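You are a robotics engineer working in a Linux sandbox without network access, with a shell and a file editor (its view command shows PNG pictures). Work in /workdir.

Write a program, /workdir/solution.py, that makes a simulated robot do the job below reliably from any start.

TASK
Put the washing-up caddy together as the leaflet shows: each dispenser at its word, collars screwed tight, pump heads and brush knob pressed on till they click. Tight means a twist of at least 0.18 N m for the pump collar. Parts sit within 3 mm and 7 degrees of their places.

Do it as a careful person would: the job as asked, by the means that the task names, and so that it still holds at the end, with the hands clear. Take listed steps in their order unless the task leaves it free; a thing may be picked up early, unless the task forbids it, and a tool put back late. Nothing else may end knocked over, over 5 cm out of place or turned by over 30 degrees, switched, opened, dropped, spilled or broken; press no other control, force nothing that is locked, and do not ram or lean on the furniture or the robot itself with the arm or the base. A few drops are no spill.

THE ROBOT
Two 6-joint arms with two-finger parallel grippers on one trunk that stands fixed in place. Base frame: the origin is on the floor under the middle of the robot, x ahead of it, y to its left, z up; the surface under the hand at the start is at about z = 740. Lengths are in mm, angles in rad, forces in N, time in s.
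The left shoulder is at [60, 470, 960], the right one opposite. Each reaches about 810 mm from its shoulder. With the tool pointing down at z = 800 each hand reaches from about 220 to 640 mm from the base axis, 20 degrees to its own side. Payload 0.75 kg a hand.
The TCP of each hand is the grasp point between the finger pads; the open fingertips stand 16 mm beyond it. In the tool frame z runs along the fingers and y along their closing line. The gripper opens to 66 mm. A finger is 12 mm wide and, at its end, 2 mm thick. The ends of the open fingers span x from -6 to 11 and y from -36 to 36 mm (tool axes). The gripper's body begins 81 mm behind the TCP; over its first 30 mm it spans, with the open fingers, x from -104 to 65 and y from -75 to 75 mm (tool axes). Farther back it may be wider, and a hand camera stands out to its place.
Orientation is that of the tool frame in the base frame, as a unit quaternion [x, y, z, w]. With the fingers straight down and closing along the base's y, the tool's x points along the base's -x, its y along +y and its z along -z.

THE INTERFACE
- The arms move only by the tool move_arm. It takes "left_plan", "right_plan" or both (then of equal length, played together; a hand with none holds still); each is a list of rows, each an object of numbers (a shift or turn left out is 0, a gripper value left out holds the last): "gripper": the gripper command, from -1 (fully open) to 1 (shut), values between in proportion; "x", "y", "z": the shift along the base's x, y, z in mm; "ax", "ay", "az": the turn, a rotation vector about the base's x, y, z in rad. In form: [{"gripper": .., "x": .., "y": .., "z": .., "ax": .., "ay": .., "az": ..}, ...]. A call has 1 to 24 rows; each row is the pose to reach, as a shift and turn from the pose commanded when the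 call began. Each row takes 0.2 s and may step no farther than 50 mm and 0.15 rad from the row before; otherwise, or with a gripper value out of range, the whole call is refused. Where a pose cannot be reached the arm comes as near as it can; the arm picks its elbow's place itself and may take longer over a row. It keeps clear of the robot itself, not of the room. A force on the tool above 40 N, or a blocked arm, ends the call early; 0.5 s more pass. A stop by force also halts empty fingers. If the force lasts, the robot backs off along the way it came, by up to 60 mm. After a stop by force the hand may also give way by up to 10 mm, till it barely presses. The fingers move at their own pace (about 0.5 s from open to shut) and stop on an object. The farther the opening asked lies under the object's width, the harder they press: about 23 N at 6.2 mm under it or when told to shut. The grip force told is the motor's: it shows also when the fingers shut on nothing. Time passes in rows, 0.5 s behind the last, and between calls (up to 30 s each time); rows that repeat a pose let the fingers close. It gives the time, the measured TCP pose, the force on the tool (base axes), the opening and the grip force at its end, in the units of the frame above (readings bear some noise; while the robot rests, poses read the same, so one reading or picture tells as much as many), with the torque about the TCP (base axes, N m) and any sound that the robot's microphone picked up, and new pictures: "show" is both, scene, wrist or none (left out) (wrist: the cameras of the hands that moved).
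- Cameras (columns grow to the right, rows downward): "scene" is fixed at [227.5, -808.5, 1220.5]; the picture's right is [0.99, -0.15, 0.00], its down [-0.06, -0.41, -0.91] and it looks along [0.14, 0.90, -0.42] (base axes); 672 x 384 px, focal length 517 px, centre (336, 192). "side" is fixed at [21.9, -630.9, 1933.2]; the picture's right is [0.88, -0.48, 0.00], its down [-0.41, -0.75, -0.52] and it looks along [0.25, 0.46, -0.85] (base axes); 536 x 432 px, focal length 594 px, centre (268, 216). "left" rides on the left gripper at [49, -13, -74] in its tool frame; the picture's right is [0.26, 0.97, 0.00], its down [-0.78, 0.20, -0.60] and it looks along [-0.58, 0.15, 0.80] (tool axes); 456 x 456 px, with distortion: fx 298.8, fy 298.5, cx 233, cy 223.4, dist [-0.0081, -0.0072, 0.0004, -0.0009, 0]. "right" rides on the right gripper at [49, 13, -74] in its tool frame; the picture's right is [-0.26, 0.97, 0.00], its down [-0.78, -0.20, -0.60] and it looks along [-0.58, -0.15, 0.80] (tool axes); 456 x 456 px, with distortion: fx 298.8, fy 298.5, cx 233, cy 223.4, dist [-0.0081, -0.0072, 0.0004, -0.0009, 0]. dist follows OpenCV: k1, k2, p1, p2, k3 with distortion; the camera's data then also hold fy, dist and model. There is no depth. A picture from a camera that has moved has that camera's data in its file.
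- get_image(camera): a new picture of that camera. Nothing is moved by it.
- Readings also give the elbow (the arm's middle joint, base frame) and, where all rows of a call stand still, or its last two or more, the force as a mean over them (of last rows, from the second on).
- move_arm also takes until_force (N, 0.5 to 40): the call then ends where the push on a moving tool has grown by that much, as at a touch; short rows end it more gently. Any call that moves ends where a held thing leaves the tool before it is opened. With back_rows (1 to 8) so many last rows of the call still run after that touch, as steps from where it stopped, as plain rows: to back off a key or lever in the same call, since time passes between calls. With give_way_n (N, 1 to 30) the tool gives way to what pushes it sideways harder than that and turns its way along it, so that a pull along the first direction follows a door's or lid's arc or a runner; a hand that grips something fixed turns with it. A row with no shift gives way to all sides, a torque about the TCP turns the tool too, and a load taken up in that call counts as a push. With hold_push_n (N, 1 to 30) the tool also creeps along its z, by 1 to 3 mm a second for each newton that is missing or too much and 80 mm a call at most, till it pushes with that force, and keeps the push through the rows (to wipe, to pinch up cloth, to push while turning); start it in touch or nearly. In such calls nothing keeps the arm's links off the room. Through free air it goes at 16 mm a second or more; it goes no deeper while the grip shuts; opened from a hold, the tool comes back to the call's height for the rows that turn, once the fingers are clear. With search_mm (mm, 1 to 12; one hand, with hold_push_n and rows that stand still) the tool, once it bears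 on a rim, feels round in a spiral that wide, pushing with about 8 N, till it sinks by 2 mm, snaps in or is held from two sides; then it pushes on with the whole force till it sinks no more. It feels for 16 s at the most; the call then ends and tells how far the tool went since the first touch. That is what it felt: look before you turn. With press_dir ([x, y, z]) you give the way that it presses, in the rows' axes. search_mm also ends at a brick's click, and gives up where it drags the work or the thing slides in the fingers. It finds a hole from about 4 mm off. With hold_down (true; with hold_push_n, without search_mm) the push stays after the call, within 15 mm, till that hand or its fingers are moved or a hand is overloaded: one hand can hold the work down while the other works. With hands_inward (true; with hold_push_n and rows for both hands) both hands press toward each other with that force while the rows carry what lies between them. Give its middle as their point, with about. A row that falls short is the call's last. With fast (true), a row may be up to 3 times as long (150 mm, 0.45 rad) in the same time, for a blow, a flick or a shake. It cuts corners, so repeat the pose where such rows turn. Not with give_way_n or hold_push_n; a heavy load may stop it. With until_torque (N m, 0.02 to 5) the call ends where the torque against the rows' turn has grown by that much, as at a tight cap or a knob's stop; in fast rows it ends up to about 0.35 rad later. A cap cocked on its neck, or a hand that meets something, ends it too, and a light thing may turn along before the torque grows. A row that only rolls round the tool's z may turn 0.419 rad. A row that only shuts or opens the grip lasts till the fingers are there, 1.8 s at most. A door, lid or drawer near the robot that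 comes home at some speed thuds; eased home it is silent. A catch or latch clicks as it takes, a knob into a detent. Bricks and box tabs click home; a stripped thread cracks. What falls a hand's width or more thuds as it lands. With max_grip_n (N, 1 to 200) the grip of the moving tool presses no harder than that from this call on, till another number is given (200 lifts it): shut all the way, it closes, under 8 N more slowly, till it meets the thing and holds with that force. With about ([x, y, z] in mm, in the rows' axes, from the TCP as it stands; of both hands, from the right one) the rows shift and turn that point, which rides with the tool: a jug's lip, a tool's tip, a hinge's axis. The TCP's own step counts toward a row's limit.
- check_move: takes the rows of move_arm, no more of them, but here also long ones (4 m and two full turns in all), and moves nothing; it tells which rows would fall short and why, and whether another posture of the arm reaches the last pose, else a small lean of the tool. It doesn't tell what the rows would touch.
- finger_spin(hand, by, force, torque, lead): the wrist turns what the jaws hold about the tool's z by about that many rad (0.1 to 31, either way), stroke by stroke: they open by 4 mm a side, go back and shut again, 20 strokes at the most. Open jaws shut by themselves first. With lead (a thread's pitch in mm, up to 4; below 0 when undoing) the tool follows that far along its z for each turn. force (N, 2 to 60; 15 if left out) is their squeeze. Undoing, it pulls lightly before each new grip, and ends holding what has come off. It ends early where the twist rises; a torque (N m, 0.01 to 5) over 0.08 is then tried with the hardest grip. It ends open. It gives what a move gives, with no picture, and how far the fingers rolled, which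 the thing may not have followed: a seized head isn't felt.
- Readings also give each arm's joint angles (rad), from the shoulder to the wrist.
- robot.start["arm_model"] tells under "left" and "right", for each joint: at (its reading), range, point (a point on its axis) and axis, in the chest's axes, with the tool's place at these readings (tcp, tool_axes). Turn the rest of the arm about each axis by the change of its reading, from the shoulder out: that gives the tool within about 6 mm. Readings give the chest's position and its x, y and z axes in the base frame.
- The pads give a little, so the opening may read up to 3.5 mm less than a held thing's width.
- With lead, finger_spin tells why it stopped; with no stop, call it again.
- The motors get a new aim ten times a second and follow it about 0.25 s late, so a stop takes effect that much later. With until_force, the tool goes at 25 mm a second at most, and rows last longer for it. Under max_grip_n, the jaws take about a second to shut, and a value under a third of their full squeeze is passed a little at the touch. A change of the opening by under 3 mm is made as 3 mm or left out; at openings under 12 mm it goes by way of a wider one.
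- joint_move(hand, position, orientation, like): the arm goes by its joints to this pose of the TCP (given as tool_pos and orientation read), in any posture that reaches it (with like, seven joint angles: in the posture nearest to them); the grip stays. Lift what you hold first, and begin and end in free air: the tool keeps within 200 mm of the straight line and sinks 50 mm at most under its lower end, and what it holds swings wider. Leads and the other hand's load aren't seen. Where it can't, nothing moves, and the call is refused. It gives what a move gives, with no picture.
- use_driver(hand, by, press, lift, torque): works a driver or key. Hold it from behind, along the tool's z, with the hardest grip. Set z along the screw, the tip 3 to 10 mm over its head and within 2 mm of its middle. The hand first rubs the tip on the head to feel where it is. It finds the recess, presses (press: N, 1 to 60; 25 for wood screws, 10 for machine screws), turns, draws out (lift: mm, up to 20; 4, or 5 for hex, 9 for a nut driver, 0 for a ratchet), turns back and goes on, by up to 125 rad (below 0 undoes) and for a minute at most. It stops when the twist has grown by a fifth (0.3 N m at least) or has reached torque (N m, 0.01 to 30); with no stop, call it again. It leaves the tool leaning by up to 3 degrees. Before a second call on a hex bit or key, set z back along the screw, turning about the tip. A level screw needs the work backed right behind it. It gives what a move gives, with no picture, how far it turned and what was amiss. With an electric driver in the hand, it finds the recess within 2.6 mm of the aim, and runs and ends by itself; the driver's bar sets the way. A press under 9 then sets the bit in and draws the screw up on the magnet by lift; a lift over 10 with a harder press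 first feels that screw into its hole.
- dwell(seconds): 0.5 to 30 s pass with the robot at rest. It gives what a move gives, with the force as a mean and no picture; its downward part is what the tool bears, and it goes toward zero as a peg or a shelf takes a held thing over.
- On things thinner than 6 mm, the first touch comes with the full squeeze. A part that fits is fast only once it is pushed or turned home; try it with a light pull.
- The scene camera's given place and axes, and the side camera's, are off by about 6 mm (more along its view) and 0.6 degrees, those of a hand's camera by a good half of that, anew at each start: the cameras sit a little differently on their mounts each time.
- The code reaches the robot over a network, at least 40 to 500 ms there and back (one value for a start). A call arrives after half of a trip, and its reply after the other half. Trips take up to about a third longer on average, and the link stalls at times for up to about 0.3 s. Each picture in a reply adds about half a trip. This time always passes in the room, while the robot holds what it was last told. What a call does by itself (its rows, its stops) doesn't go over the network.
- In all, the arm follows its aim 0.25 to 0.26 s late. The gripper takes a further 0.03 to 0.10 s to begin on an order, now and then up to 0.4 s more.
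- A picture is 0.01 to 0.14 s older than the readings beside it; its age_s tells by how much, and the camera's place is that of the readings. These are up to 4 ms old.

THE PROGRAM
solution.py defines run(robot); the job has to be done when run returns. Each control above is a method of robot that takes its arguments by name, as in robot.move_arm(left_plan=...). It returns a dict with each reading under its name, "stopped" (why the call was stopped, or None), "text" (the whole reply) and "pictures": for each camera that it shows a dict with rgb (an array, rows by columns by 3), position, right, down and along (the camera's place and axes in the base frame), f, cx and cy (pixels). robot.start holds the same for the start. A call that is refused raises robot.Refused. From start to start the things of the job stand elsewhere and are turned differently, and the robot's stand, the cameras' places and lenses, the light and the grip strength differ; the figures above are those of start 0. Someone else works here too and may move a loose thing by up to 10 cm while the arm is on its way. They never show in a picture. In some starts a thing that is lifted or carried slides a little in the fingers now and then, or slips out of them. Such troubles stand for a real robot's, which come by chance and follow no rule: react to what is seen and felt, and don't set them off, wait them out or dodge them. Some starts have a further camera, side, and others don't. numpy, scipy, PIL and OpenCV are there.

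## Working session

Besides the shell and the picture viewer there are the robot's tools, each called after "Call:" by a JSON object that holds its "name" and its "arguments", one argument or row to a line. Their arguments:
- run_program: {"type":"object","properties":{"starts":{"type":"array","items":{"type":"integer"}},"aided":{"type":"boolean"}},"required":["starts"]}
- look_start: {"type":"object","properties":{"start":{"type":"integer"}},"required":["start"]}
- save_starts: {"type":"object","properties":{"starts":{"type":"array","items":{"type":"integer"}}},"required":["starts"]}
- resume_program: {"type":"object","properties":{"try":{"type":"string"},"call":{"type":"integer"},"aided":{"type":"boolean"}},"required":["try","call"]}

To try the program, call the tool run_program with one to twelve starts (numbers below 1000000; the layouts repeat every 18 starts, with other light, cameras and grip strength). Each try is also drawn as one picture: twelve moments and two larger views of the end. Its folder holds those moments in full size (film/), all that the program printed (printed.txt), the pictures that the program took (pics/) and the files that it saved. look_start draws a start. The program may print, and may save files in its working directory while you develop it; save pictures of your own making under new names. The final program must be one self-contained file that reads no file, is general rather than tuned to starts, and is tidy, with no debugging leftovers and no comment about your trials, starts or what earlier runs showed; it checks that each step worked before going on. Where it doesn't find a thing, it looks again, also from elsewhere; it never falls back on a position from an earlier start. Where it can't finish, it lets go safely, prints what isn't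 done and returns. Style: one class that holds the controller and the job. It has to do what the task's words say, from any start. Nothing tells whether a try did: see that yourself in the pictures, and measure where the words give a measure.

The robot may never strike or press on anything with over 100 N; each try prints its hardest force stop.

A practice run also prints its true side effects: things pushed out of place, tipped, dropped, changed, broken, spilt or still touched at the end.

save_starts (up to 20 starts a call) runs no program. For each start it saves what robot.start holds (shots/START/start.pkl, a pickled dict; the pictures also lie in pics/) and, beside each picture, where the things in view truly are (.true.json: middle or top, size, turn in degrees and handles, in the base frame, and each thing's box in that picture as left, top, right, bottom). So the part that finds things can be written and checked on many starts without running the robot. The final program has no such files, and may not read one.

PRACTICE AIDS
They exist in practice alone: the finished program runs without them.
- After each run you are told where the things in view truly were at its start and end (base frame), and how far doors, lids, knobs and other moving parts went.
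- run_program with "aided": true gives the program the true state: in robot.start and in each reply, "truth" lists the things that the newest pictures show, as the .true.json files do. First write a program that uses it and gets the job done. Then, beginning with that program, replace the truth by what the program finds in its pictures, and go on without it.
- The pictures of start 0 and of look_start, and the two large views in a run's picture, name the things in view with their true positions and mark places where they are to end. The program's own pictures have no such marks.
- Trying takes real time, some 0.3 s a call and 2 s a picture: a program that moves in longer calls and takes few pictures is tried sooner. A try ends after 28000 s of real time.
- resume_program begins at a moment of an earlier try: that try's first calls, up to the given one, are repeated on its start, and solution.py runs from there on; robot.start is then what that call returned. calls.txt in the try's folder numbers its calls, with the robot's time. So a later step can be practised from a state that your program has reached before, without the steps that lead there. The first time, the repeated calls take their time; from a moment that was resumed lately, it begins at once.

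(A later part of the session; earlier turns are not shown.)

```bash
cd /workdir && cat src/c_pictures.py src/d_sense.py
```

```text
# ---------------------------------------------------------------- pictures

def make_view(picture, hand, joints, opening):
    logs = np.log(picture["rgb"].astype(np.float32) + 30)
    return Record(hand=hand, joints=joints, opening=opening, logs=cv2.GaussianBlur(logs, (0, 0), 0.7), fields={},
                  focal=np.array([picture["f"], picture.get("fy", picture["f"])]),
                  centre=np.array([picture["cx"], picture["cy"]]) - 0.5, dist=np.array(picture.get("dist", [0] * 5)).tolist())


def silhouette(views):
    """One view in which the fingers, which stay put in all the views, are black on white."""
    logs = np.median([view.logs for view in views], 0).mean(2)
    level = np.median(logs[:len(logs) // 3])
    return Record(**dict(vars(views[0]), logs=np.dstack([np.clip(logs, level - 0.5, level - 0.1)] * 3), fields={}))


def project(view, points):
    depth = np.maximum(points[..., 2], 1)
    x, y = points[..., 0] / depth, points[..., 1] / depth
    k1, k2, p1, p2, k3 = view.dist
    out = np.minimum(x * x + y * y, 2)
    gain = 1 + out * (k1 + out * (k2 + out * k3))
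    return np.stack([x * gain + 2 * p1 * x * y + p2 * (out + 2 * x * x),
                     y * gain + 2 * p2 * x * y + p1 * (out + 2 * y * y)], -1) * view.focal + view.centre


def in_picture(view, pixels):
    return ((pixels > 3) & (pixels < np.array(view.logs.shape[1::-1]) - 4)).all(-1)


def pick_up(image, pixels, border=cv2.BORDER_REPLICATE):
    """The image's values at a two-dimensional array of pixels."""
    return cv2.remap(image, pixels.astype(np.float32), None, cv2.INTER_LINEAR, borderMode=border)


def edge_field(view, blur):
    """At each pixel the strength of the edge, as a vector at twice the angle of its normal."""
    if 0 not in view.fields:
        dx, dy = cv2.Sobel(view.logs, -1, 1, 0) / 8, cv2.Sobel(view.logs, -1, 0, 1) / 8
        field = np.dstack([(dx * dx - dy * dy).mean(2), (2 * dx * dy).mean(2)])
        strength = np.maximum(np.sqrt(length(field)) - 0.004, 0)
        view.fields[0] = unit(field) * (strength / (strength + 0.02))[..., None]
    if blur not in view.fields:
        field = view.fields[0]
        view.fields[blur] = cv2.GaussianBlur(field, (0, 0), blur) - 0.7 * cv2.GaussianBlur(field, (0, 0), 3 * blur + 2)
    return view.fields[blur]


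def doubled(normals):
    return np.stack([normals[..., 0] ** 2 - normals[..., 1] ** 2, 2 * normals[..., 0] * normals[..., 1]], -1)


def trace(view, shape, frame, screens, step=4):
    """The visible marks on a shape's outline: place, pixel, normal, and how a motion shifts them along it."""
    local, along = outline(shape, inverse(frame)[:3, 3], step / view.focal[0])
    points = carry(frame, local)
    kept = np.flatnonzero(in_picture(view, project(view, points)) & (points[:, 2] > 10))
    for screen in screens:
        if len(kept):
            kept = kept[~hides(*screen, points[kept])]
    local, points = local[kept], points[kept]
    pixels = project(view, points)
    normals = unit(project(view, carry(frame, local + 0.1 * along[kept])) - pixels)[:, ::-1] * [1, -1]
    across = normals * view.focal / points[:, 2:]
    pull = np.c_[across, -(across * points[:, :2]).sum(1) / points[:, 2]] @ frame[:3, :3]
    return Record(local=local, pixels=pixels, normals=normals, slopes=np.c_[pull, np.cross(local, pull)],
                  blur=0.15 * view.focal[0] / points[:, 2])


def edges_near(view, marks, reach):
    """The offsets and weights of the picture's edges along the normal of each mark."""
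    steps = np.arange(-reach - 0.5, reach + 0.6, 0.5)
    line = marks.pixels[:, None] + steps[:, None] * marks.normals[:, None]
    aside = marks.normals[:, None, ::-1] * [1.5, -1.5]
    values = sum(pick_up(view.logs, line + k * aside) for k in (-1, 0, 1)) / 3
    rise = np.sqrt(((values[:, 2:] - values[:, :-2]) ** 2).mean(2))
    before, here, after = rise[:, :-2], rise[:, 1:-1], rise[:, 2:]
    peak = (here >= before) & (here > after) & (here > 0.012)
    offsets = steps[2:-2] + 0.25 * (before - after) / np.minimum(before - 2 * here + after, -1e-6)
    return np.where(peak, offsets, 0), np.where(peak, (here - 0.012) / (here + 0.04), 0)


def fit_outline(view, shape, frame, screens, spread, motion, rounds):
    """Fits a shape to a picture by a small motion of known covariance."""
    for widths in rounds:
        item = (shape, frame @ twist(motion))
        marks, begun = trace(view, *item, screens + [item]), motion
        if len(marks.local) < 10:
            return Record(motion=motion, quality=0, count=0)
        offsets, strengths = edges_near(view, marks, int(2.5 * widths[0]) + 2)
        for width in widths:
            shifts, slack = marks.slopes @ (motion - begun), np.hypot(width, marks.blur)
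            weights = strengths * np.exp(-0.5 * ((offsets - shifts[:, None]) / slack[:, None]) ** 2)
            total = weights.sum(1)
            misses = (weights * offsets).sum(1) / np.maximum(total, 1e-9) - shifts
            trust = total / (total + 0.03)
            weighted = marks.slopes.T * trust / (4 * slack ** 2)
            grip = weighted @ marks.slopes
            damping = np.linalg.inv(np.eye(6) + grip @ spread)
            news = damping @ weighted @ (misses + marks.slopes @ motion)
            motion = spread @ news
    return Record(motion=motion, news=news, gain=damping @ grip, count=len(marks.local),
                  quality=np.mean(trust * np.exp(-0.6 * (misses / slack) ** 2)))


def search_outline(view, marks, frame, spread, count, random):
    """Likely motions of a shape whose place is known too roughly for a direct fit."""
    chosen = np.linspace(0, len(marks.local) - 1, 80).astype(int)
    values, vectors = np.linalg.eigh(spread)
    root = vectors * np.sqrt(np.maximum(values, 0))
    scale = np.sqrt(((marks.slopes @ root) ** 2).mean(0))
    draws = 1.3 * random.standard_normal((count, 6))
    for blur, keep in ((3, count // 125 + 8), (2, count // 250 + 6), (1.2, 6), (1.2, 6)):
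        pixels = project(view, carry(frame @ twist(draws @ root.T), marks.local[chosen]).astype(np.float32))
        match = pick_up(edge_field(view, blur), pixels, cv2.BORDER_CONSTANT) * doubled(marks.normals[chosen])
        best = draws[np.argsort(0.001 * (draws ** 2).sum(1) - match.sum(2).mean(1))[:keep]]
        jitter = np.minimum(0.45 * blur / np.maximum(scale, 1e-6), 0.5)
        draws = np.r_[best, np.repeat(best, 40, 0) + jitter * random.standard_normal((40 * keep, 6))]
    apart = [best[0]]
    for draw in best:
        if all(length((draw - other) * scale) > 3 for other in apart):
            apart.append(draw)
    return [root @ draw for draw in apart[:3]]


def best_fit(view, shape, frame, screens, spread, random):
    """A shape's fit, with a search first where its place is vague. None if it is out of sight."""
    marks = trace(view, shape, frame, screens + [(shape, frame)], 3)
    if len(marks.local) < 14:
        return None
    vague = np.sqrt(np.mean((marks.slopes @ spread * marks.slopes).sum(1)))
    starts = [np.zeros(6)]
    if vague > 2.5:
        starts += search_outline(view, marks, frame, spread, int(min(25 * vague ** 2, 4000)), random)
    rounds = [(4, 3, 2), (2, 1.4, 1), (1, 0.7, 0.6)] if vague > 1.2 else [(1.5, 1.0, 0.7), (0.7, 0.6)]
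    fits = [fit_outline(view, shape, frame, screens, spread, start, rounds) for start in starts]
    return max(fits, key=lambda fit: fit.quality * min(1, 1.6 * fit.count / len(marks.local)))


def colours(view, shape, frame, screens, random):
    """The colours, as logarithms, at points spread over what shows of a shape."""
    sight = inverse(frame)[:3, 3] - shape.quads.mean(1)
    areas = np.maximum((unit(sight) * shape.normals).sum(1), 0) * shape.areas
    quads = shape.quads[random.choice(len(areas), 120, p=areas / areas.sum())]
    points = carry(frame, (quads * random.dirichlet(np.ones(4), len(quads))[..., None]).sum(1))
    shown = in_picture(view, project(view, points))
    for screen in screens + [(shape, frame)]:
        shown &= ~hides(*screen, points)
    return pick_up(view.logs, project(view, points)[None])[0, shown]


CELL = 2.0
FLOOR = np.stack(np.meshgrid(np.arange(200, 800, CELL), np.arange(-500, 600, CELL), indexing="ij"), -1)


def free_mask(view, screens):
    """Where in the picture the fingers don't block the sight."""
    mask = np.ones(view.logs.shape[:2], np.float32)
    for shape, frame in screens:
        for quad in project(view, carry(frame, shape.quads)):
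            cv2.fillConvexPoly(mask, np.clip(quad, -2000, 2000).astype(np.int32), 0)
    return cv2.erode(mask, np.ones((13, 13)), borderValue=0)


def plan_view(sights, height, blur):
    """The edges of several (view, camera, mask) sights, laid on one level plane."""
    total, weight = np.zeros(FLOOR.shape, np.float32), np.zeros(FLOOR.shape[:2], np.float32)
    plane = np.dstack([FLOOR, np.full(FLOOR.shape[:2], height)])[::4, ::4]
    for view, camera, mask in sights:
        coarse = project(view, carry(inverse(camera), plane)).astype(np.float32)
        cells = np.dstack(np.meshgrid(np.arange(FLOOR.shape[1]), np.arange(FLOOR.shape[0]))) / 4
        pixels = pick_up(coarse, cells)
        seen = pick_up(mask, pixels, cv2.BORDER_CONSTANT) > 0.5
        field = pick_up(edge_field(view, blur), pixels)[seen]
        angle = np.arctan2(field[:, 1], field[:, 0]) / 2
        normals = np.c_[np.cos(angle), np.sin(angle)]
        level = np.stack([(pick_up(slope, cells)[seen] * normals).sum(1)
                          for slope in np.gradient(coarse, axis=(0, 1))], -1)
        total[seen] += doubled(unit(level)) * length(field)[:, None]
        weight[seen] += 1
    return total / (weight[..., None] + min(len(sights) / 4, 2))


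def rim_matches(kind, plane_at, area, count):
    """The upright poses within an area at which a kind's rims best match the edges on their planes."""
    points, normals = [], []
    extent = length(np.concatenate(kind.rims)[:, :2]).max()
    for rim in kind.rims:
        ahead = np.roll(rim, -1, 0) - rim
        for corner, edge in zip(rim, ahead):
            pieces = int(np.ceil(length(edge) / max(4, extent / 9)))
            points += [corner + edge * (k + 0.5) / pieces for k in range(pieces)]
            normals += [unit(np.array([edge[1], -edge[0], 0]))] * pieces
    points, normals = np.array(points), np.array(normals)
    margin = int(extent / CELL) + 2
    planes = {z: np.pad(plane_at(TABLE + z).transpose(2, 0, 1), ((0, 0), (margin, margin), (margin, margin)))
              for z in set(points[:, 2])}
    rows, columns = FLOOR.shape[:2]
    best, best_yaw = np.full((rows, columns), -1, np.float32), np.zeros((rows, columns))
    for yaw in np.arange(-kind.swing, kind.swing, max(3.5 / extent, 0.03)) if kind.turns < ROUND else [0]:
        score = np.zeros((rows, columns), np.float32)
        cells = np.round(carry(spin(2, yaw), points)[:, :2] / CELL).astype(int) + margin
        for (i, j), z, weights in zip(cells, points[:, 2], doubled(carry(spin(2, yaw), normals)) / len(points)):
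            for plane, weight in zip(planes[z], weights):
                score = cv2.scaleAdd(plane[i:i + rows, j:j + columns], weight, score)
        best_yaw[score > best] = yaw
        best = np.maximum(best, score)
    peaks = np.argwhere(area & (best > 0) & (best == cv2.dilate(best, np.ones(kind.apart))))
    peaks = peaks[np.argsort(-best[tuple(peaks.T)])[:count]]
    return [pose([*FLOOR[i, j], TABLE], [0, 0, best_yaw[i, j]]) for i, j in peaks]


# ---------------------------------------------------------------- the controller and the job

STATES = 6 * 25
LEARNING = 0.3
SURVEY = [(400, 100, 950, -0.8), (400, 200, 950, -1.8), (300, 150, 1000, 0), (450, 220, 960, -0.2),
          (430, 260, 960, 0.7), (320, 330, 1000, 0), (350, 200, 970, 1.7)]
DETOUR, RISKY = 1.0, 8.0
WOBBLE = np.repeat([0.6, 0.003], 3)
PLAY = np.array([0.5, 0.5, 0.3, 0.01, 0.01, 0.02])
MEETING = np.array([330, 0, 960])
PITCH, SNUG_AT, TIGHT_AT = 2.5, -9.9, -10.8
FIRM = np.array([0.19, 0.3, 0.4])


class Mishap(Exception):
    """Something did not go as planned; the step has to be taken anew."""


class Missing(Mishap):
    """A part is not where it was believed to be."""

    def __init__(self, part):
        super().__init__(f"the {part.name} is not where it was")
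        self.part = part


class Node:
    """Something whose pose the filter holds, relative to a parent or to the room."""

    def __init__(self, slot, frame, parent=None, **more):
        self.slot, self.frame, self.parent = slot, frame, parent
        self.hand = self.rest = None
        vars(self).update(more)


class CaddyJob:
    def __init__(self, robot):
        self.robot, self.reading = robot, robot.start
        self.random = np.random.default_rng(0)
        self.spread, self.nodes = np.zeros((STATES, STATES)), []
        self.parts = {name: self.add_node(np.eye(4), name=name, kind=KINDS[kind], tint=np.array(tint),
                                          found=False, clicked=False)
                      for name, (kind, *tint) in PARTS.items()}
        self.arms, self.tools, self.cameras = {}, {}, {}
        for hand in HANDS:
            stand = self.add_node(np.eye(4))
            self.loosen(stand, [9, 4, 3, 0.008, 0.008, 0.003], inverse(pose(SHOULDER[hand])))
            joints = read_joints(hand, robot.start)
            arm = self.add_node(None, stand, hand=hand, offsets=np.zeros(6), joints=joints,
                                aim=joints - sag(hand, joints), opening=66.0)
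            self.loosen(arm, [0.013, 0.013, 0.013, 0.045, 0.045, 0.045])
            picture = robot.start["pictures"][hand]
            camera = np.eye(4)
            camera[:3] = np.c_[picture["right"], picture["down"], picture["along"], picture["position"]]
            mount = twist(untwist(inverse(forward(hand, joints)) @ camera))
            self.arms[hand], self.tools[hand] = arm, self.add_node(np.eye(4), arm)
            self.cameras[hand] = self.add_node(mount, self.tools[hand])
            self.loosen(self.cameras[hand], [3, 3, 7, 0.006, 0.006, 0.006])
        self.first_spread = self.spread.copy()
        self.busy = self.work_area = None
        self.done = set()

    # ------------------------------------------------------------ the filter

    def add_node(self, frame, parent=None, **more):
        first = 6 * len(self.nodes)
        self.nodes.append(Node(slice(first, first + 6), frame, parent, **more))
        return self.nodes[-1]

    def loosen(self, node, doubts, frame=None):
        """Adds doubt to a node's pose, along its own axes or those from which it is seen in the frame."""
        root = np.diag(np.array(doubts, float))
        if frame is not None:
            root = adjoint(inverse(frame)) @ root
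        self.spread[node.slot, node.slot] += root @ root.T

    def fade(self, node, rest, doubts, keep):
        """Keeps only a share of what is known of a node, which else lies within the doubts of its rest."""
        node.frame = rest @ twist(keep * untwist(inverse(rest) @ node.frame))
        self.spread[node.slot] *= keep
        self.spread[:, node.slot] *= keep
        self.loosen(node, np.multiply(doubts, np.sqrt(1 - keep ** 2)))

    def settle(self, node, frame, parent, doubts):
        """Forgets what was known of a node and puts it at this pose relative to a parent."""
        node.parent, node.rest = parent, None
        self.fade(node, frame, doubts, 0)

    def lodge(self, part, host, seat):
        """Takes a part to rest on a host, with a little play."""
        self.settle(part, seat, host, self.play_of(part))
        part.rest, part.found = seat, True

    @staticmethod
    def play_of(part):
        return PLAY * [1, 1, 1, 1, 1, part.kind.turns < ROUND]

    def drift(self, hand, travel):
        """What the arm's model misses in one posture fades as the joints travel on."""
        self.fade(self.tools[hand], np.eye(4), WOBBLE, np.exp(-travel / 0.3))

    def locate(self, node, view=None):
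        """A node's pose in the room, and how the filter's errors move it."""
        if node is None:
            return np.eye(4), np.zeros((6, STATES))
        outer, slopes = self.locate(node.parent, view)
        if node.hand:
            joints = (view.joints if view and view.hand == node.hand else node.joints) + node.offsets
            slopes[:, node.slot] = adjoint(outer) @ jacobian(node.hand, joints, np.zeros(3))
            return outer @ forward(node.hand, joints), slopes
        frame = outer @ node.frame
        if node.slot:
            slopes[:, node.slot] = adjoint(frame)
        return frame, slopes

    def place(self, node, view=None):
        if node is None:
            return np.eye(4)
        if node.hand:
            joints = view.joints if view and view.hand == node.hand else node.joints
            return node.parent.frame @ forward(node.hand, joints + node.offsets)
        return self.place(node.parent, view) @ node.frame

    def correct(self, fit):
        """Takes a fit into the filter."""
        cross = self.spread @ fit.slopes.T
        step = cross @ fit.news
        self.spread -= cross @ fit.gain @ cross.T
        self.spread = (self.spread + self.spread.T) / 2
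        for node in self.nodes:
            if node.hand:
                node.offsets = node.offsets + step[node.slot]
            else:
                node.frame = node.frame @ twist(step[node.slot])

    def belief(self):
        return self.spread.copy(), [dict(vars(node)) for node in self.nodes]

    def adopt(self, belief):
        self.spread, states = belief
        for node, state in zip(self.nodes, states):
            vars(node).update(state)

    @contextmanager
    def supposing(self):
        """Whatever the filter takes in within this block is forgotten afterwards."""
        belief = self.belief()
        try:
            yield
        finally:
            self.adopt(belief)

    def known(self, *but):
        return [part for part in self.parts.values() if part.found and part not in but]

    def stand_at(self, part, frame, doubt):
        """Takes a part to stand on the table at about this pose."""
        swing = 0 if part.kind.turns == ROUND else doubt / part.kind.shape.radius
        self.settle(part, upright(frame), None, [doubt, doubt, 0.15, 0.002, 0.002, swing])
        part.found = True

    # ------------------------------------------------------------ seeing

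    def fingers(self, view):
        return Node(None, np.eye(4), self.tools[view.hand], kind=finger_pair(round(view.opening, 1)))

    def sighted(self, view, nodes):
        """The shapes of the nodes with their poses as seen from the camera."""
        back = inverse(self.place(self.cameras[view.hand], view))
        return [(node.kind.shape, back @ self.place(node, view)) for node in nodes]

    def screens(self, view, but=None):
        """What may hide something in a view."""
        return self.sighted(view, [self.fingers(view)] + self.known(but))

    def match(self, view, node):
        """Fits a node to a view, within what the filter allows; None if it is out of sight."""
        frame, own = self.locate(node, view)
        slopes = adjoint(inverse(frame)) @ (own - self.locate(self.cameras[view.hand], view)[1])
        noise = np.repeat([0.15, 0.12 / max(node.kind.shape.radius, 30)], 3)
        fit = best_fit(view, *self.sighted(view, [node])[0], self.screens(view, node) if node.slot else [],
                       slopes @ self.spread @ slopes.T + np.diag(noise ** 2), self.random)
        if fit:
            fit.slopes = slopes
        return fit

    def register(self, view, node, least=0.4):
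        """Takes a node's fit to a view into the filter if it is good, and gives the fit."""
        fit = self.match(view, node)
        if fit and fit.quality > least:
            self.correct(fit)
        return fit

    def likeness(self, view, part):
        """How much of a part's outline is filled with its colour, judged against the table round it."""
        frame = self.place(part, view)
        around = lathe([(part.kind.shape.radius + gap, TABLE) for gap in (10, 30, 50)]) + [*frame[:2, 3], 0]
        pixels = project(view, carry(inverse(self.place(self.cameras[view.hand], view)), around))
        table = pick_up(view.logs, pixels)[in_picture(view, pixels)]
        found = colours(view, *self.sighted(view, [part])[0], self.screens(view, part), self.random)
        if len(table) < 10 or len(found) < 5:
            return 0.3
        warmth = table[:, 0] - table[:, 2]
        tints = found - np.median(table[warmth <= np.median(warmth)], 0)
        tints = tints @ np.array([[0, 1, 0], [1, -1, 0], [0, -1, 1]]).T
        slack = [0.35, 0.06, 0.08] + np.array([0, 0.35, 0.35]) * abs(part.tint)
        return np.mean(np.exp(-0.5 * (((tints - part.tint) / slack) ** 2).sum(1)))

    def review(self, views, parts):
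        """Takes in what earlier views show of these parts."""
        for view in views:
            self.drift(view.hand, np.inf)
            for part in parts:
                self.register(view, part)

    def judge(self, part, frame, views, doubt):
        """How well the views bear out that a part stands at about this pose, and the pose that they give."""
        with self.supposing():
            self.stand_at(part, frame, doubt)
            self.review(views, [part])
            fits = [(self.match(view, part), view) for view in views]
            fits = [(fit.quality * self.likeness(view, part) ** 0.5, min(fit.count / part.kind.shape.radius, 2))
                    for fit, view in fits if fit and fit.count]
            score = sum(quality * weight for quality, weight in fits) / (0.3 + sum(weight for _, weight in fits))
            return score, part.frame

    def planes(self, views, blur):
        """The edges of the views on a level plane, as a function of its height."""
        sights = [(view, self.place(self.cameras[view.hand], view),
                   free_mask(view, self.sighted(view, [self.fingers(view)]))) for view in views]
        return lru_cache(None)(lambda height: plan_view(sights, height, blur))

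    def vacant(self, part):
        """The cells of the table at which a part could stand."""
        cells = np.dstack([FLOOR, np.full(FLOOR.shape[:2], TABLE + 5)])
        least = min(part.kind.solids[0, 3:5].min() - 3, 20)
        free = np.ones(FLOOR.shape[:2], bool)
        for other in self.known(part):
            if other.parent is None:
                free &= gaps(other.kind.solids[:1], carry(inverse(other.frame), cells)) > least
        return free

    def find(self, part, views, planes, area=True):
        """Searches the views for a part that stands on the table, and tells whether it is there."""
        trials = []
        for frame in rim_matches(part.kind, planes, area & self.vacant(part), 20):
            trials.append(self.judge(part, frame, views, part.kind.doubt))
            if len(trials) > 1 and max(score for score, _ in trials) > 0.42:
                break
        score, frame = max(trials, key=lambda trial: trial[0], default=(0, None))
        self.note(part.name, round(float(score), 2))
        if score > 0.3:
            self.stand_at(part, frame, 2)
            self.review(views, [part])
        return score > 0.3

    def find_base(self, views):
        """Finds the base while the arms' errors are still unknown, from the views toward the middle."""
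        base, everywhere = self.parts["base"], np.ones(FLOOR.shape[:2], bool)
        trials = [self.judge(base, frame, [view] + [other for other in views[:4] if other is not view], 15)
                  for view in views[:2] for frame in rim_matches(base.kind, self.planes([view], 2.5), everywhere, 2)]
        score, frame = max(trials, key=lambda trial: trial[0], default=(0, None))
        if score > 0.3:
            self.stand_at(base, frame, 15)
            self.review(views, [base])
        return score > 0.3

    def calibrate(self, views, share):
        """Takes in the survey anew, from the present estimates and with this share of the first doubt."""
        self.spread = share ** 2 * self.first_spread
        for part in self.known():
            self.stand_at(part, part.frame, 2)
        for hand in HANDS:
            own = [view for view in views if view.hand == hand]
            for view in [silhouette(own)] + own[:3]:
                self.register(view, self.fingers(view), 0.5)
        self.review(views, self.known())

    def take_stock(self, views):
        """Finds the things that are still missing, and tells whether none is left."""
        base, pumps = self.parts["base"], [self.parts[name] for name in HOLES]
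        if not base.found:
            self.calibrate(views, 1)
            if not self.find_base(views):
                return False
            self.calibrate(views, 0.3)
        behind = (FLOOR[..., 0] > base.frame[0, 3] + 60) & (abs(FLOOR[..., 1]) < 200)
        for _ in range(2):
            planes = self.planes(views, 1.2)
            missing = [part for part in self.parts.values() if not part.found and part not in pumps]
            found = [self.find(part, views, planes, behind if part.name == "leaflet" else True) for part in missing]
            self.calibrate(views, 0.2)
            if all(found):
                break
        else:
            return False
        for hole in HOLES.values():
            self.lodge(self.parts[hole.part], self.parts[hole.host], hole.seat)
        self.review(views, pumps)
        self.outline_work_area()
        return True

    def outline_work_area(self):
        middles = [part.frame[:2, 3] for part in self.known(self.parts["leaflet"]) if part.parent is None]
        self.work_area = cv2.convexHull(np.array(middles, np.float32))

    def note(self, *words):
        pass
```

```bash
cd /workdir && cat src/e_move.py src/f_plan.py
```

```text
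    # ------------------------------------------------------------ moving

    def take(self, reading):
        self.reading = reading
        for hand, arm in self.arms.items():
            load = self.held(hand)
            if load and STEP_OF[load.name].finish == "press":
                load.clicked |= any(sound in str(reading.get("heard")) for sound in ("snap", "click"))
            joints = read_joints(hand, reading)
            self.drift(hand, length(joints - arm.joints))
            arm.joints, arm.opening = joints, reading[hand + "_grip_width"]

    def send(self, hand, aims, opening=None, **options):
        """Plays one row for each aim of the joints, and gives the reason if the call was stopped."""
        arm = self.arms[hand]
        start, frames = forward(hand, arm.aim), forward(hand, np.array(aims))
        turns = Rotation.from_matrix(frames[:, :3, :3] @ start[:3, :3].T).as_rotvec()
        rows = [dict(zip(("x", "y", "z", "ax", "ay", "az"), map(float, row)))
                for row in np.c_[frames[:, :3, 3] - start[:3, 3], turns]]
        if opening is not None:
            rows[0]["gripper"] = float(np.clip(1 - opening / 33, -1, 1))
        try:
            self.take(self.robot.move_arm(**{hand + "_plan": rows}, **options))
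        except self.robot.Refused as refusal:
            raise Mishap(f"a move was refused: {refusal}") from refusal
        arm.aim = arm.joints - sag(hand, arm.joints) if self.reading["stopped"] else aims[-1]
        return self.reading["stopped"]

    def play(self, hand, aims, pace, opening=None):
        """Runs through aims of the joints at so many mm a row, easing in and out."""
        aims = np.array([self.arms[hand].aim, *aims])
        frames = forward(hand, aims)
        turns = Rotation.from_matrix(frames[1:, :3, :3] @ frames[:-1, :3, :3].swapaxes(1, 2)).magnitude()
        steps = np.maximum(length(np.diff(frames[:, :3, 3], axis=0)) / pace, turns / min(0.135, pace / 80))
        passed = np.r_[0, np.cumsum(steps)]
        ticks = np.arange(int(passed[-1]) + 3) + 0.5
        marks = np.cumsum(np.minimum(1, np.minimum(ticks / 1.5, ticks[::-1] / 2.5)))
        rows = np.array([np.interp(marks * passed[-1] / marks[-1], passed, column) for column in aims.T]).T
        for rows in np.array_split(rows, int(np.ceil(len(rows) / 22))):
            stopped = self.send(hand, rows, opening)
            if stopped:
                raise Mishap(stopped)

    def follow(self, hand, postures, pace=45, opening=None, free=True):
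        """Runs through postures, leading each joint by as much as weight and friction hold it back."""
        arm, aims = self.arms[hand], []
        lead = arm.aim + sag(hand, arm.joints) - arm.joints
        for here, there in zip([arm.joints, *postures], postures):
            way = np.linspace(here, there, int(abs(there - here).max() / 0.05) + 2)
            moving = abs(there - here) > 2e-4
            lead = np.where(moving, FRICTION * np.sign(there - here), 0.3 * np.clip(lead, -FRICTION, FRICTION))
            aims += list(way - sag(hand, way) + lead)
        self.play(hand, aims, pace, opening)
        if free:
            arm.aim = arm.aim + LEARNING * np.clip(arm.joints - postures[-1], -0.03, 0.03)

    def postures(self, hand, frames):
        """The joint readings at which the tool truly has these poses; NaN where it cannot."""
        arm = self.arms[hand]
        joints = backward(hand, inverse(arm.parent.frame) @ frames @ inverse(self.tools[hand].frame)) - arm.offsets
        return np.where(((joints > JOINT_LOW) & (joints < JOINT_HIGH)).all(-1, keepdims=True), joints, np.nan)

    def posture(self, hand, frame):
        """The joint readings for a pose, with the tool leaning as little as it must to get there."""
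        tip = frame[:3, 3]
        leans = np.arange(0, 0.7, 0.004)[:, None] * unit(np.cross(frame[:3, 2], tip - SHOULDER[hand]))
        joints = self.postures(hand, pose(tip, leans) @ pose(-tip) @ frame)
        joints = joints[~np.isnan(joints[:, 0])]
        if not len(joints):
            raise Mishap("out of reach")
        return joints[0]

    def line(self, hand, start, end):
        """The postures along the straight way between two poses of the tool."""
        step = untwist(inverse(start) @ end)
        shares = np.linspace(0, 1, int(length(step[:3]) / 25) + 2)
        return [self.posture(hand, start @ twist(share * step)) for share in shares]

    def glide(self, hand, frame, pace=25, free=True):
        self.follow(hand, self.line(hand, self.place(self.tools[hand]), frame)[1:], pace, free=free)

    def miss(self, hand, frame, point):
        """The shift of a point on the tool and the turn that are lacking to a pose, and how the joints make them."""
        arm, here = self.arms[hand], self.place(self.tools[hand])
        slopes = jacobian(hand, arm.joints + arm.offsets, carry(inverse(arm.parent.frame) @ here, point))
        return np.r_[carry(frame, point) - carry(here, point), untwist(frame @ inverse(here))[3:]], slopes

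    def home_in(self, hand, frame, within=2.5):
        """Mends what a move has left between the tool and its pose, and tells whether there was need."""
        for moves in range(3):
            miss = self.miss(hand, frame, PAD)[0]
            if length(miss[:3]) < within and length(miss[3:]) < 0.025:
                return moves > 0
            self.follow(hand, [self.posture(hand, frame)], 15)
        return True

    def trim(self, hand, frame, point):
        """Sets the wrist so that the shoulder alone takes a point of the tool to its place; gives that last step.

        The wrist's joints have the least friction, and joints that are left at rest add no error.
        """
        arm = self.arms[hand]
        for remaining in range(3, -1, -1):
            miss, slopes = self.miss(hand, frame, point)
            shoulder, *wrist = np.linalg.solve(slopes[:3, [1, 3, 4]], miss[:3])
            wrist = np.clip(wrist, -0.05, 0.05) * (np.abs(wrist) * length(slopes[:2, 3:5].T) > 0.5)
            if not (remaining and wrist.any()):
                return shoulder
            self.follow(hand, [arm.joints + np.r_[0, 0, 0, wrist, 0]], 15)

    def scrub(self, hand, frame, point):
        """Rubs a point of the tool round its place in a widening spiral, by the wrist alone."""
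        miss, slopes = self.miss(hand, frame, point)
        spiral = np.r_[np.linspace(1.5, 4, 21), 2, 0] * np.exp(0.9j * np.arange(23))
        wrist = np.linalg.lstsq(slopes[:3, 3:5], np.c_[miss[:2] + spiral.view(float).reshape(-1, 2), [0] * 23].T)[0]
        self.send(hand, self.arms[hand].aim + np.pad(np.clip(wrist.T, -0.04, 0.04), ((0, 0), (3, 1))))

    def travel(self, hand, frame, opening=None):
        """Goes up, across and down to a pose, no higher than it must."""
        arm, here, load = self.arms[hand], self.place(self.tools[hand]), self.held(hand)
        if self.busy not in (hand, None):
            self.park(self.busy)
        self.busy = hand
        for height in np.arange(max(here[2, 3], frame[2, 3]), TABLE + 420, 20):
            up = self.line(hand, here, raised(here, height - here[2, 3]))
            down = self.line(hand, raised(frame, height - frame[2, 3]), frame)
            across = np.linspace(up[-1], down[0], int(abs(down[0] - up[-1]).max() / 0.04) + 2)
            points = self.hand_points(hand, across, max(arm.opening, opening or 0), load)
            if self.clearance(*points, load).min() > 17:
                break
        else:
            raise Mishap("no free way")
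        if height > here[2, 3] + 1:
            self.follow(hand, up[1:])
        self.follow(hand, down, opening=opening)

    def push(self, hand, force):
        """Bears down on what the tool touches, by so many N more."""
        arm = self.arms[hand]
        slopes = jacobian(hand, arm.joints, carry(forward(hand, arm.joints), PAD))
        self.play(hand, [arm.aim - force * slopes[2] / STIFFNESS], 6)

    def grip(self, hand, opening):
        self.send(hand, [self.arms[hand].aim], opening)

    def park(self, hand):
        self.travel(hand, pointing([480, 560 * SIDE[hand], 1040], 0))
        self.busy = None

    def snap(self, hand):
        """A picture from the hand's camera, taken at rest."""
        arm = self.arms[hand]
        self.send(hand, [arm.aim], show="wrist")
        return make_view(self.reading["pictures"][hand], hand, arm.joints, arm.opening)

    def tour(self, hands, shift):
        """Pictures of the whole work place, those toward the middle first."""
        views = {}
        for hand in hands:
            self.park(OTHER[hand])
            for index, (x, y, z, azimuth) in enumerate(SURVEY):
                self.travel(hand, pointing(np.add([x, y * SIDE[hand], z], shift), azimuth * SIDE[hand]), 66)
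                views[index, hand] = self.snap(hand)
        self.park(self.busy)
        return [views[key] for key in sorted(views)]

    # ------------------------------------------------------------ planning

    def held(self, hand):
        return next((part for part in self.parts.values() if part.parent is self.tools[hand]), None)

    def hand_points(self, hand, joints, opening, load=None):
        """Points on the forearm, the gripper and its load in the room, and the room that each needs."""
        arm = self.arms[hand]
        frames = chain(hand, joints + arm.offsets)
        points, padding = hand_skin(opening)
        if load:
            points = np.r_[points, carry(load.frame, load.kind.skin)]
        forearm = np.linspace(frames[2][..., :3, 3], frames[4][..., :3, 3], 9, axis=-2)
        points = np.concatenate([forearm, carry(frames[6], points)], -2)
        return carry(arm.parent.frame, points), np.r_[[42] * 9, padding, np.zeros(len(load.kind.skin) if load else 0)]

    def clearance(self, points, padding, *but):
        """The least room that the points have, for each posture; up to 30 mm."""
        room = np.minimum(points[..., 2] - TABLE + 5 - padding, 30)
        padding = np.broadcast_to(padding, room.shape)
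        x, y, z = np.moveaxis(points, -1, 0).copy()
        for part in self.known(*but):
            frame = self.place(part)
            bulk = carry(frame, part.kind.skin)
            low, high = bulk.min(0) - 30 - padding.max(), bulk.max(0) + 30 + padding.max()
            near = (x > low[0]) & (x < high[0]) & (y > low[1]) & (y < high[1]) & (z < high[2])
            near[near] = length(np.maximum(abs(points[near] - (low + high) / 2) - np.ptp(bulk, axis=0) / 2, 0)) \
                < room[near] + padding[near]
            gap = gaps(part.kind.towers, carry(inverse(frame), points[near])) - padding[near]
            room[near] = np.minimum(room[near], gap)
        return room.min(-1)

    def strain(self, hand, frames):
        """How awkward these poses of the tool are for the arm; infinite if out of reach."""
        joints = self.postures(hand, frames)
        margins = np.minimum(joints - JOINT_LOW, JOINT_HIGH - joints) / JOINT_MARGIN
        strain = 3 * np.exp(-margins / 2.5).sum(-1) + 0.15 * joints[..., 3] ** 2 + 0.05 * joints[..., 5] ** 2
        return np.where(margins.min(-1) > 0, strain + RISKY * (margins.min(-1) < 1), np.inf)

    def costs(self, hand, part, frames, opening, rise):
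        """How hard it is to hold a part with these poses of the tool, coming from above."""
        costs = np.maximum(self.strain(hand, frames), self.strain(hand, raised(frames, rise)))
        costs += (np.arccos(np.clip(-frames[..., 2, 2], -1, 1)) / 0.9) ** 2
        able = np.isfinite(costs)
        if able.any():
            room = self.clearance(*self.hand_points(hand, self.postures(hand, frames[able]), opening), part)
            costs[able] += np.where(room > -3, 2.5 * np.exp(-room / 4) + RISKY * (room < 0.5), np.inf)
        return costs

    def grasp_costs(self, part, frames, rise, play, slants=1):
        """The costs of the grasps on a part at these poses: by pose, hand, slant, grip, azimuth and tilt."""
        kind = part.kind
        costs = np.array([[kind.handicaps[:slants]] * len(HANDS)] * len(frames))
        for slant, grip in np.ndindex(costs.shape[2:4]):
            able = np.isfinite(kind.handicaps[slant, grip])
            tools = (frames[:, None] @ kind.grasps[slant, grip, able]).reshape(-1, 4, 4)
            _, first, again = np.unique(tools.round(3), return_index=True, return_inverse=True, axis=0)
            for side, hand in enumerate(HANDS):
                distinct = self.costs(hand, part, tools[first], min(kind.widths[grip] + play, 66), rise)
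                costs[:, side, slant, grip, able] += distinct[again].reshape(len(frames), -1)
        return costs

    def spot_costs(self, part, spot):
        """The costs of the grasps on a part that stands at a spot, for each turn of it."""
        return self.grasp_costs(part, spot @ NOTCHES, self.lift_of(part), part.kind.play)

    def pick_costs(self, part):
        play = self.finger_play(part)
        slants = None if play == part.kind.play else 1
        return self.grasp_costs(part, self.place(part)[None], self.lift_of(part), play, slants)[0]

    def finger_play(self, part):
        """How much wider than a part the fingers open to take it; less if it is in the caddy already."""
        return 8 if self.lineage(part)[0].name == "base" else part.kind.play

    def seats(self, step):
        """A step's seat in all the turns that look alike."""
        return step.seat @ NOTCHES[::ROUND // self.parts[step.part].kind.turns]

    def seat_costs(self, step):
        """The costs of the grasps for putting a part on its seat, whichever way round is best."""
        with self.foreseeing(step):
            goals = self.place(self.parts[step.host]) @ self.seats(step)
            return self.grasp_costs(self.parts[step.part], goals, step.mouths[0][0] + 25, step.play).min(0)

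    @staticmethod
    def lift_of(part):
        """How far a part is lifted to come free."""
        return 90 if part.kind is KINDS["pump"] else 25

    @contextmanager
    def foreseeing(self, step):
        """Within this block the steps before this one count as done."""
        with self.supposing():
            for earlier in STEPS[:[other.part for other in STEPS].index(step.part)]:
                if earlier.part not in self.done:
                    self.lodge(self.parts[earlier.part], self.parts[earlier.host], earlier.seat)
            yield

    def spots(self, part, shunned):
        """A few free places on the table, among the parts but not near the shunned ones, for setting a part down."""
        cells = FLOOR[::5, ::5].reshape(-1, 2)
        for other in shunned:
            cells = cells[length(cells - other.frame[:2, 3]) > 200]
        cells = cells[[cv2.pointPolygonTest(self.work_area, tuple(cell), True) > -15 for cell in cells]]
        points = np.c_[cells, np.full(len(cells), TABLE + 5)]
        room = np.min([gaps(other.kind.towers, carry(inverse(self.place(other)), points))
                       for other in self.known(part)], 0) - length(part.kind.skin[:, :2]).max()
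        reach = np.sort([length(cells - SHOULDER[hand][:2]) for hand in HANDS], 0)
        worth, spots = np.minimum(room, 40) - 0.3 * np.maximum(reach[0], 540) - 0.05 * np.maximum(reach[1], 600), []
        for cell in cells[room > 10][np.argsort(-worth[room > 10])]:
            if len(spots) < 8 and all(length(cell - spot[:2, 3]) > 70 for spot in spots):
                spots.append(pose([*cell, TABLE]))
        return spots

    def detours(self, step, there, shunned=()):
        """Spots on the table, each with the costs of going on to the seat from each turn of the part on it."""
        part = self.parts[step.part]
        for spot in self.spots(part, shunned):
            with self.foreseeing(step):
                onward = np.minimum([(there + up).min() for up in self.spot_costs(part, spot)], 3 * RISKY)
            yield spot, onward + length((spot - self.place(part))[:2, 3]) / 1000

    @staticmethod
    def cheapest(part, costs, **more):
        """The grasp of least cost, with the pose in which the open fingers meet the part."""
        kind = part.kind
        side, slant, grip, azimuth, tilt = np.unravel_index(costs.argmin(), costs.shape)
        grasp, meet = kind.grasps[[0, slant], grip, azimuth, tilt]
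        return Record(**dict(dict(cost=costs.min(), hand=HANDS[side], width=kind.widths[grip], grasp=grasp, meet=meet,
                                  spot=None, taker=None), **more))

    def plan(self, step, aside=False, shunned=()):
        """How to take a part: straight to its seat, or first aside to a spot on the table, or to the other hand."""
        part = self.parts[step.part]
        here, there = self.pick_costs(part), self.seat_costs(step)
        plans = [self.cheapest(part, here + (np.inf if aside else there))]
        if part.kind is KINDS["pump"]:
            body = np.array([False, True])[:, None, None]
            for side in np.eye(2, dtype=bool).reshape(2, 2, 1, 1, 1, 1):
                giver = self.cheapest(part, np.where(side & body & (TILTS > 0.95), here, np.inf))
                taker = self.cheapest(part, np.where(~side & ~body & (TILTS > 0.5), there, np.inf))
                plans.append(Record(**dict(vars(giver), cost=giver.cost + taker.cost + DETOUR, taker=taker)))
        elif plans[0].cost > here.min() + there.min() + DETOUR + 0.5:
            for spot, onward in self.detours(step, there, shunned):
                plans += [self.cheapest(part, here + down + rest + DETOUR, spot=spot @ turn)
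                          for down, rest, turn in zip(self.spot_costs(part, spot), onward, NOTCHES)]
        best = min(plans, key=lambda plan: plan.cost)
        if best.cost == np.inf:
            raise Mishap("there is no way to take the " + part.name)
        return best

    def plan_strokes(self, collar):
        """The hand and the last grasp with which a collar is best turned, and how far one stroke turns it."""
        lowest = pose(carry(self.place(collar.parent), [0, 0, TIGHT_AT - 4]))
        costs = np.maximum.accumulate(self.grasp_costs(collar, lowest @ NOTCHES[:11], 40, 10))
        plans = [self.cheapest(collar, costs[count] + 6 / count, sweep=count * NOTCH) for count in range(2, 11)]
        best = min(plans, key=lambda plan: plan.cost)
        if best.cost == np.inf:
            raise Mishap("there is no way to turn the " + collar.name)
        return best

    def in_the_way(self):
        """The step of a part that had better be set aside now, and the parts that it would keep the hands from."""
        loose = [step for step in STEPS if self.parts[step.part].parent is None]
        for step in loose:
            part = self.parts[step.part]
            with self.foreseeing(step):
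                later = self.pick_costs(part).min()
            if later < 2:
                continue
            options = [(self.pick_costs(part).min() + DETOUR, step, [])]
            for other in loose:
                neighbour = self.parts[other.part]
                if 0 < length(neighbour.frame[:2, 3] - part.frame[:2, 3]) < 190:
                    with self.supposing():
                        neighbour.found = False
                        freed = self.pick_costs(part).min()
                    options.append((freed + self.pick_costs(neighbour).min() + 2 * DETOUR, other, [part]))
            cost, first, shunned = min(options, key=lambda option: option[0])
            if cost < later:
                return first, shunned
        return None, []
```

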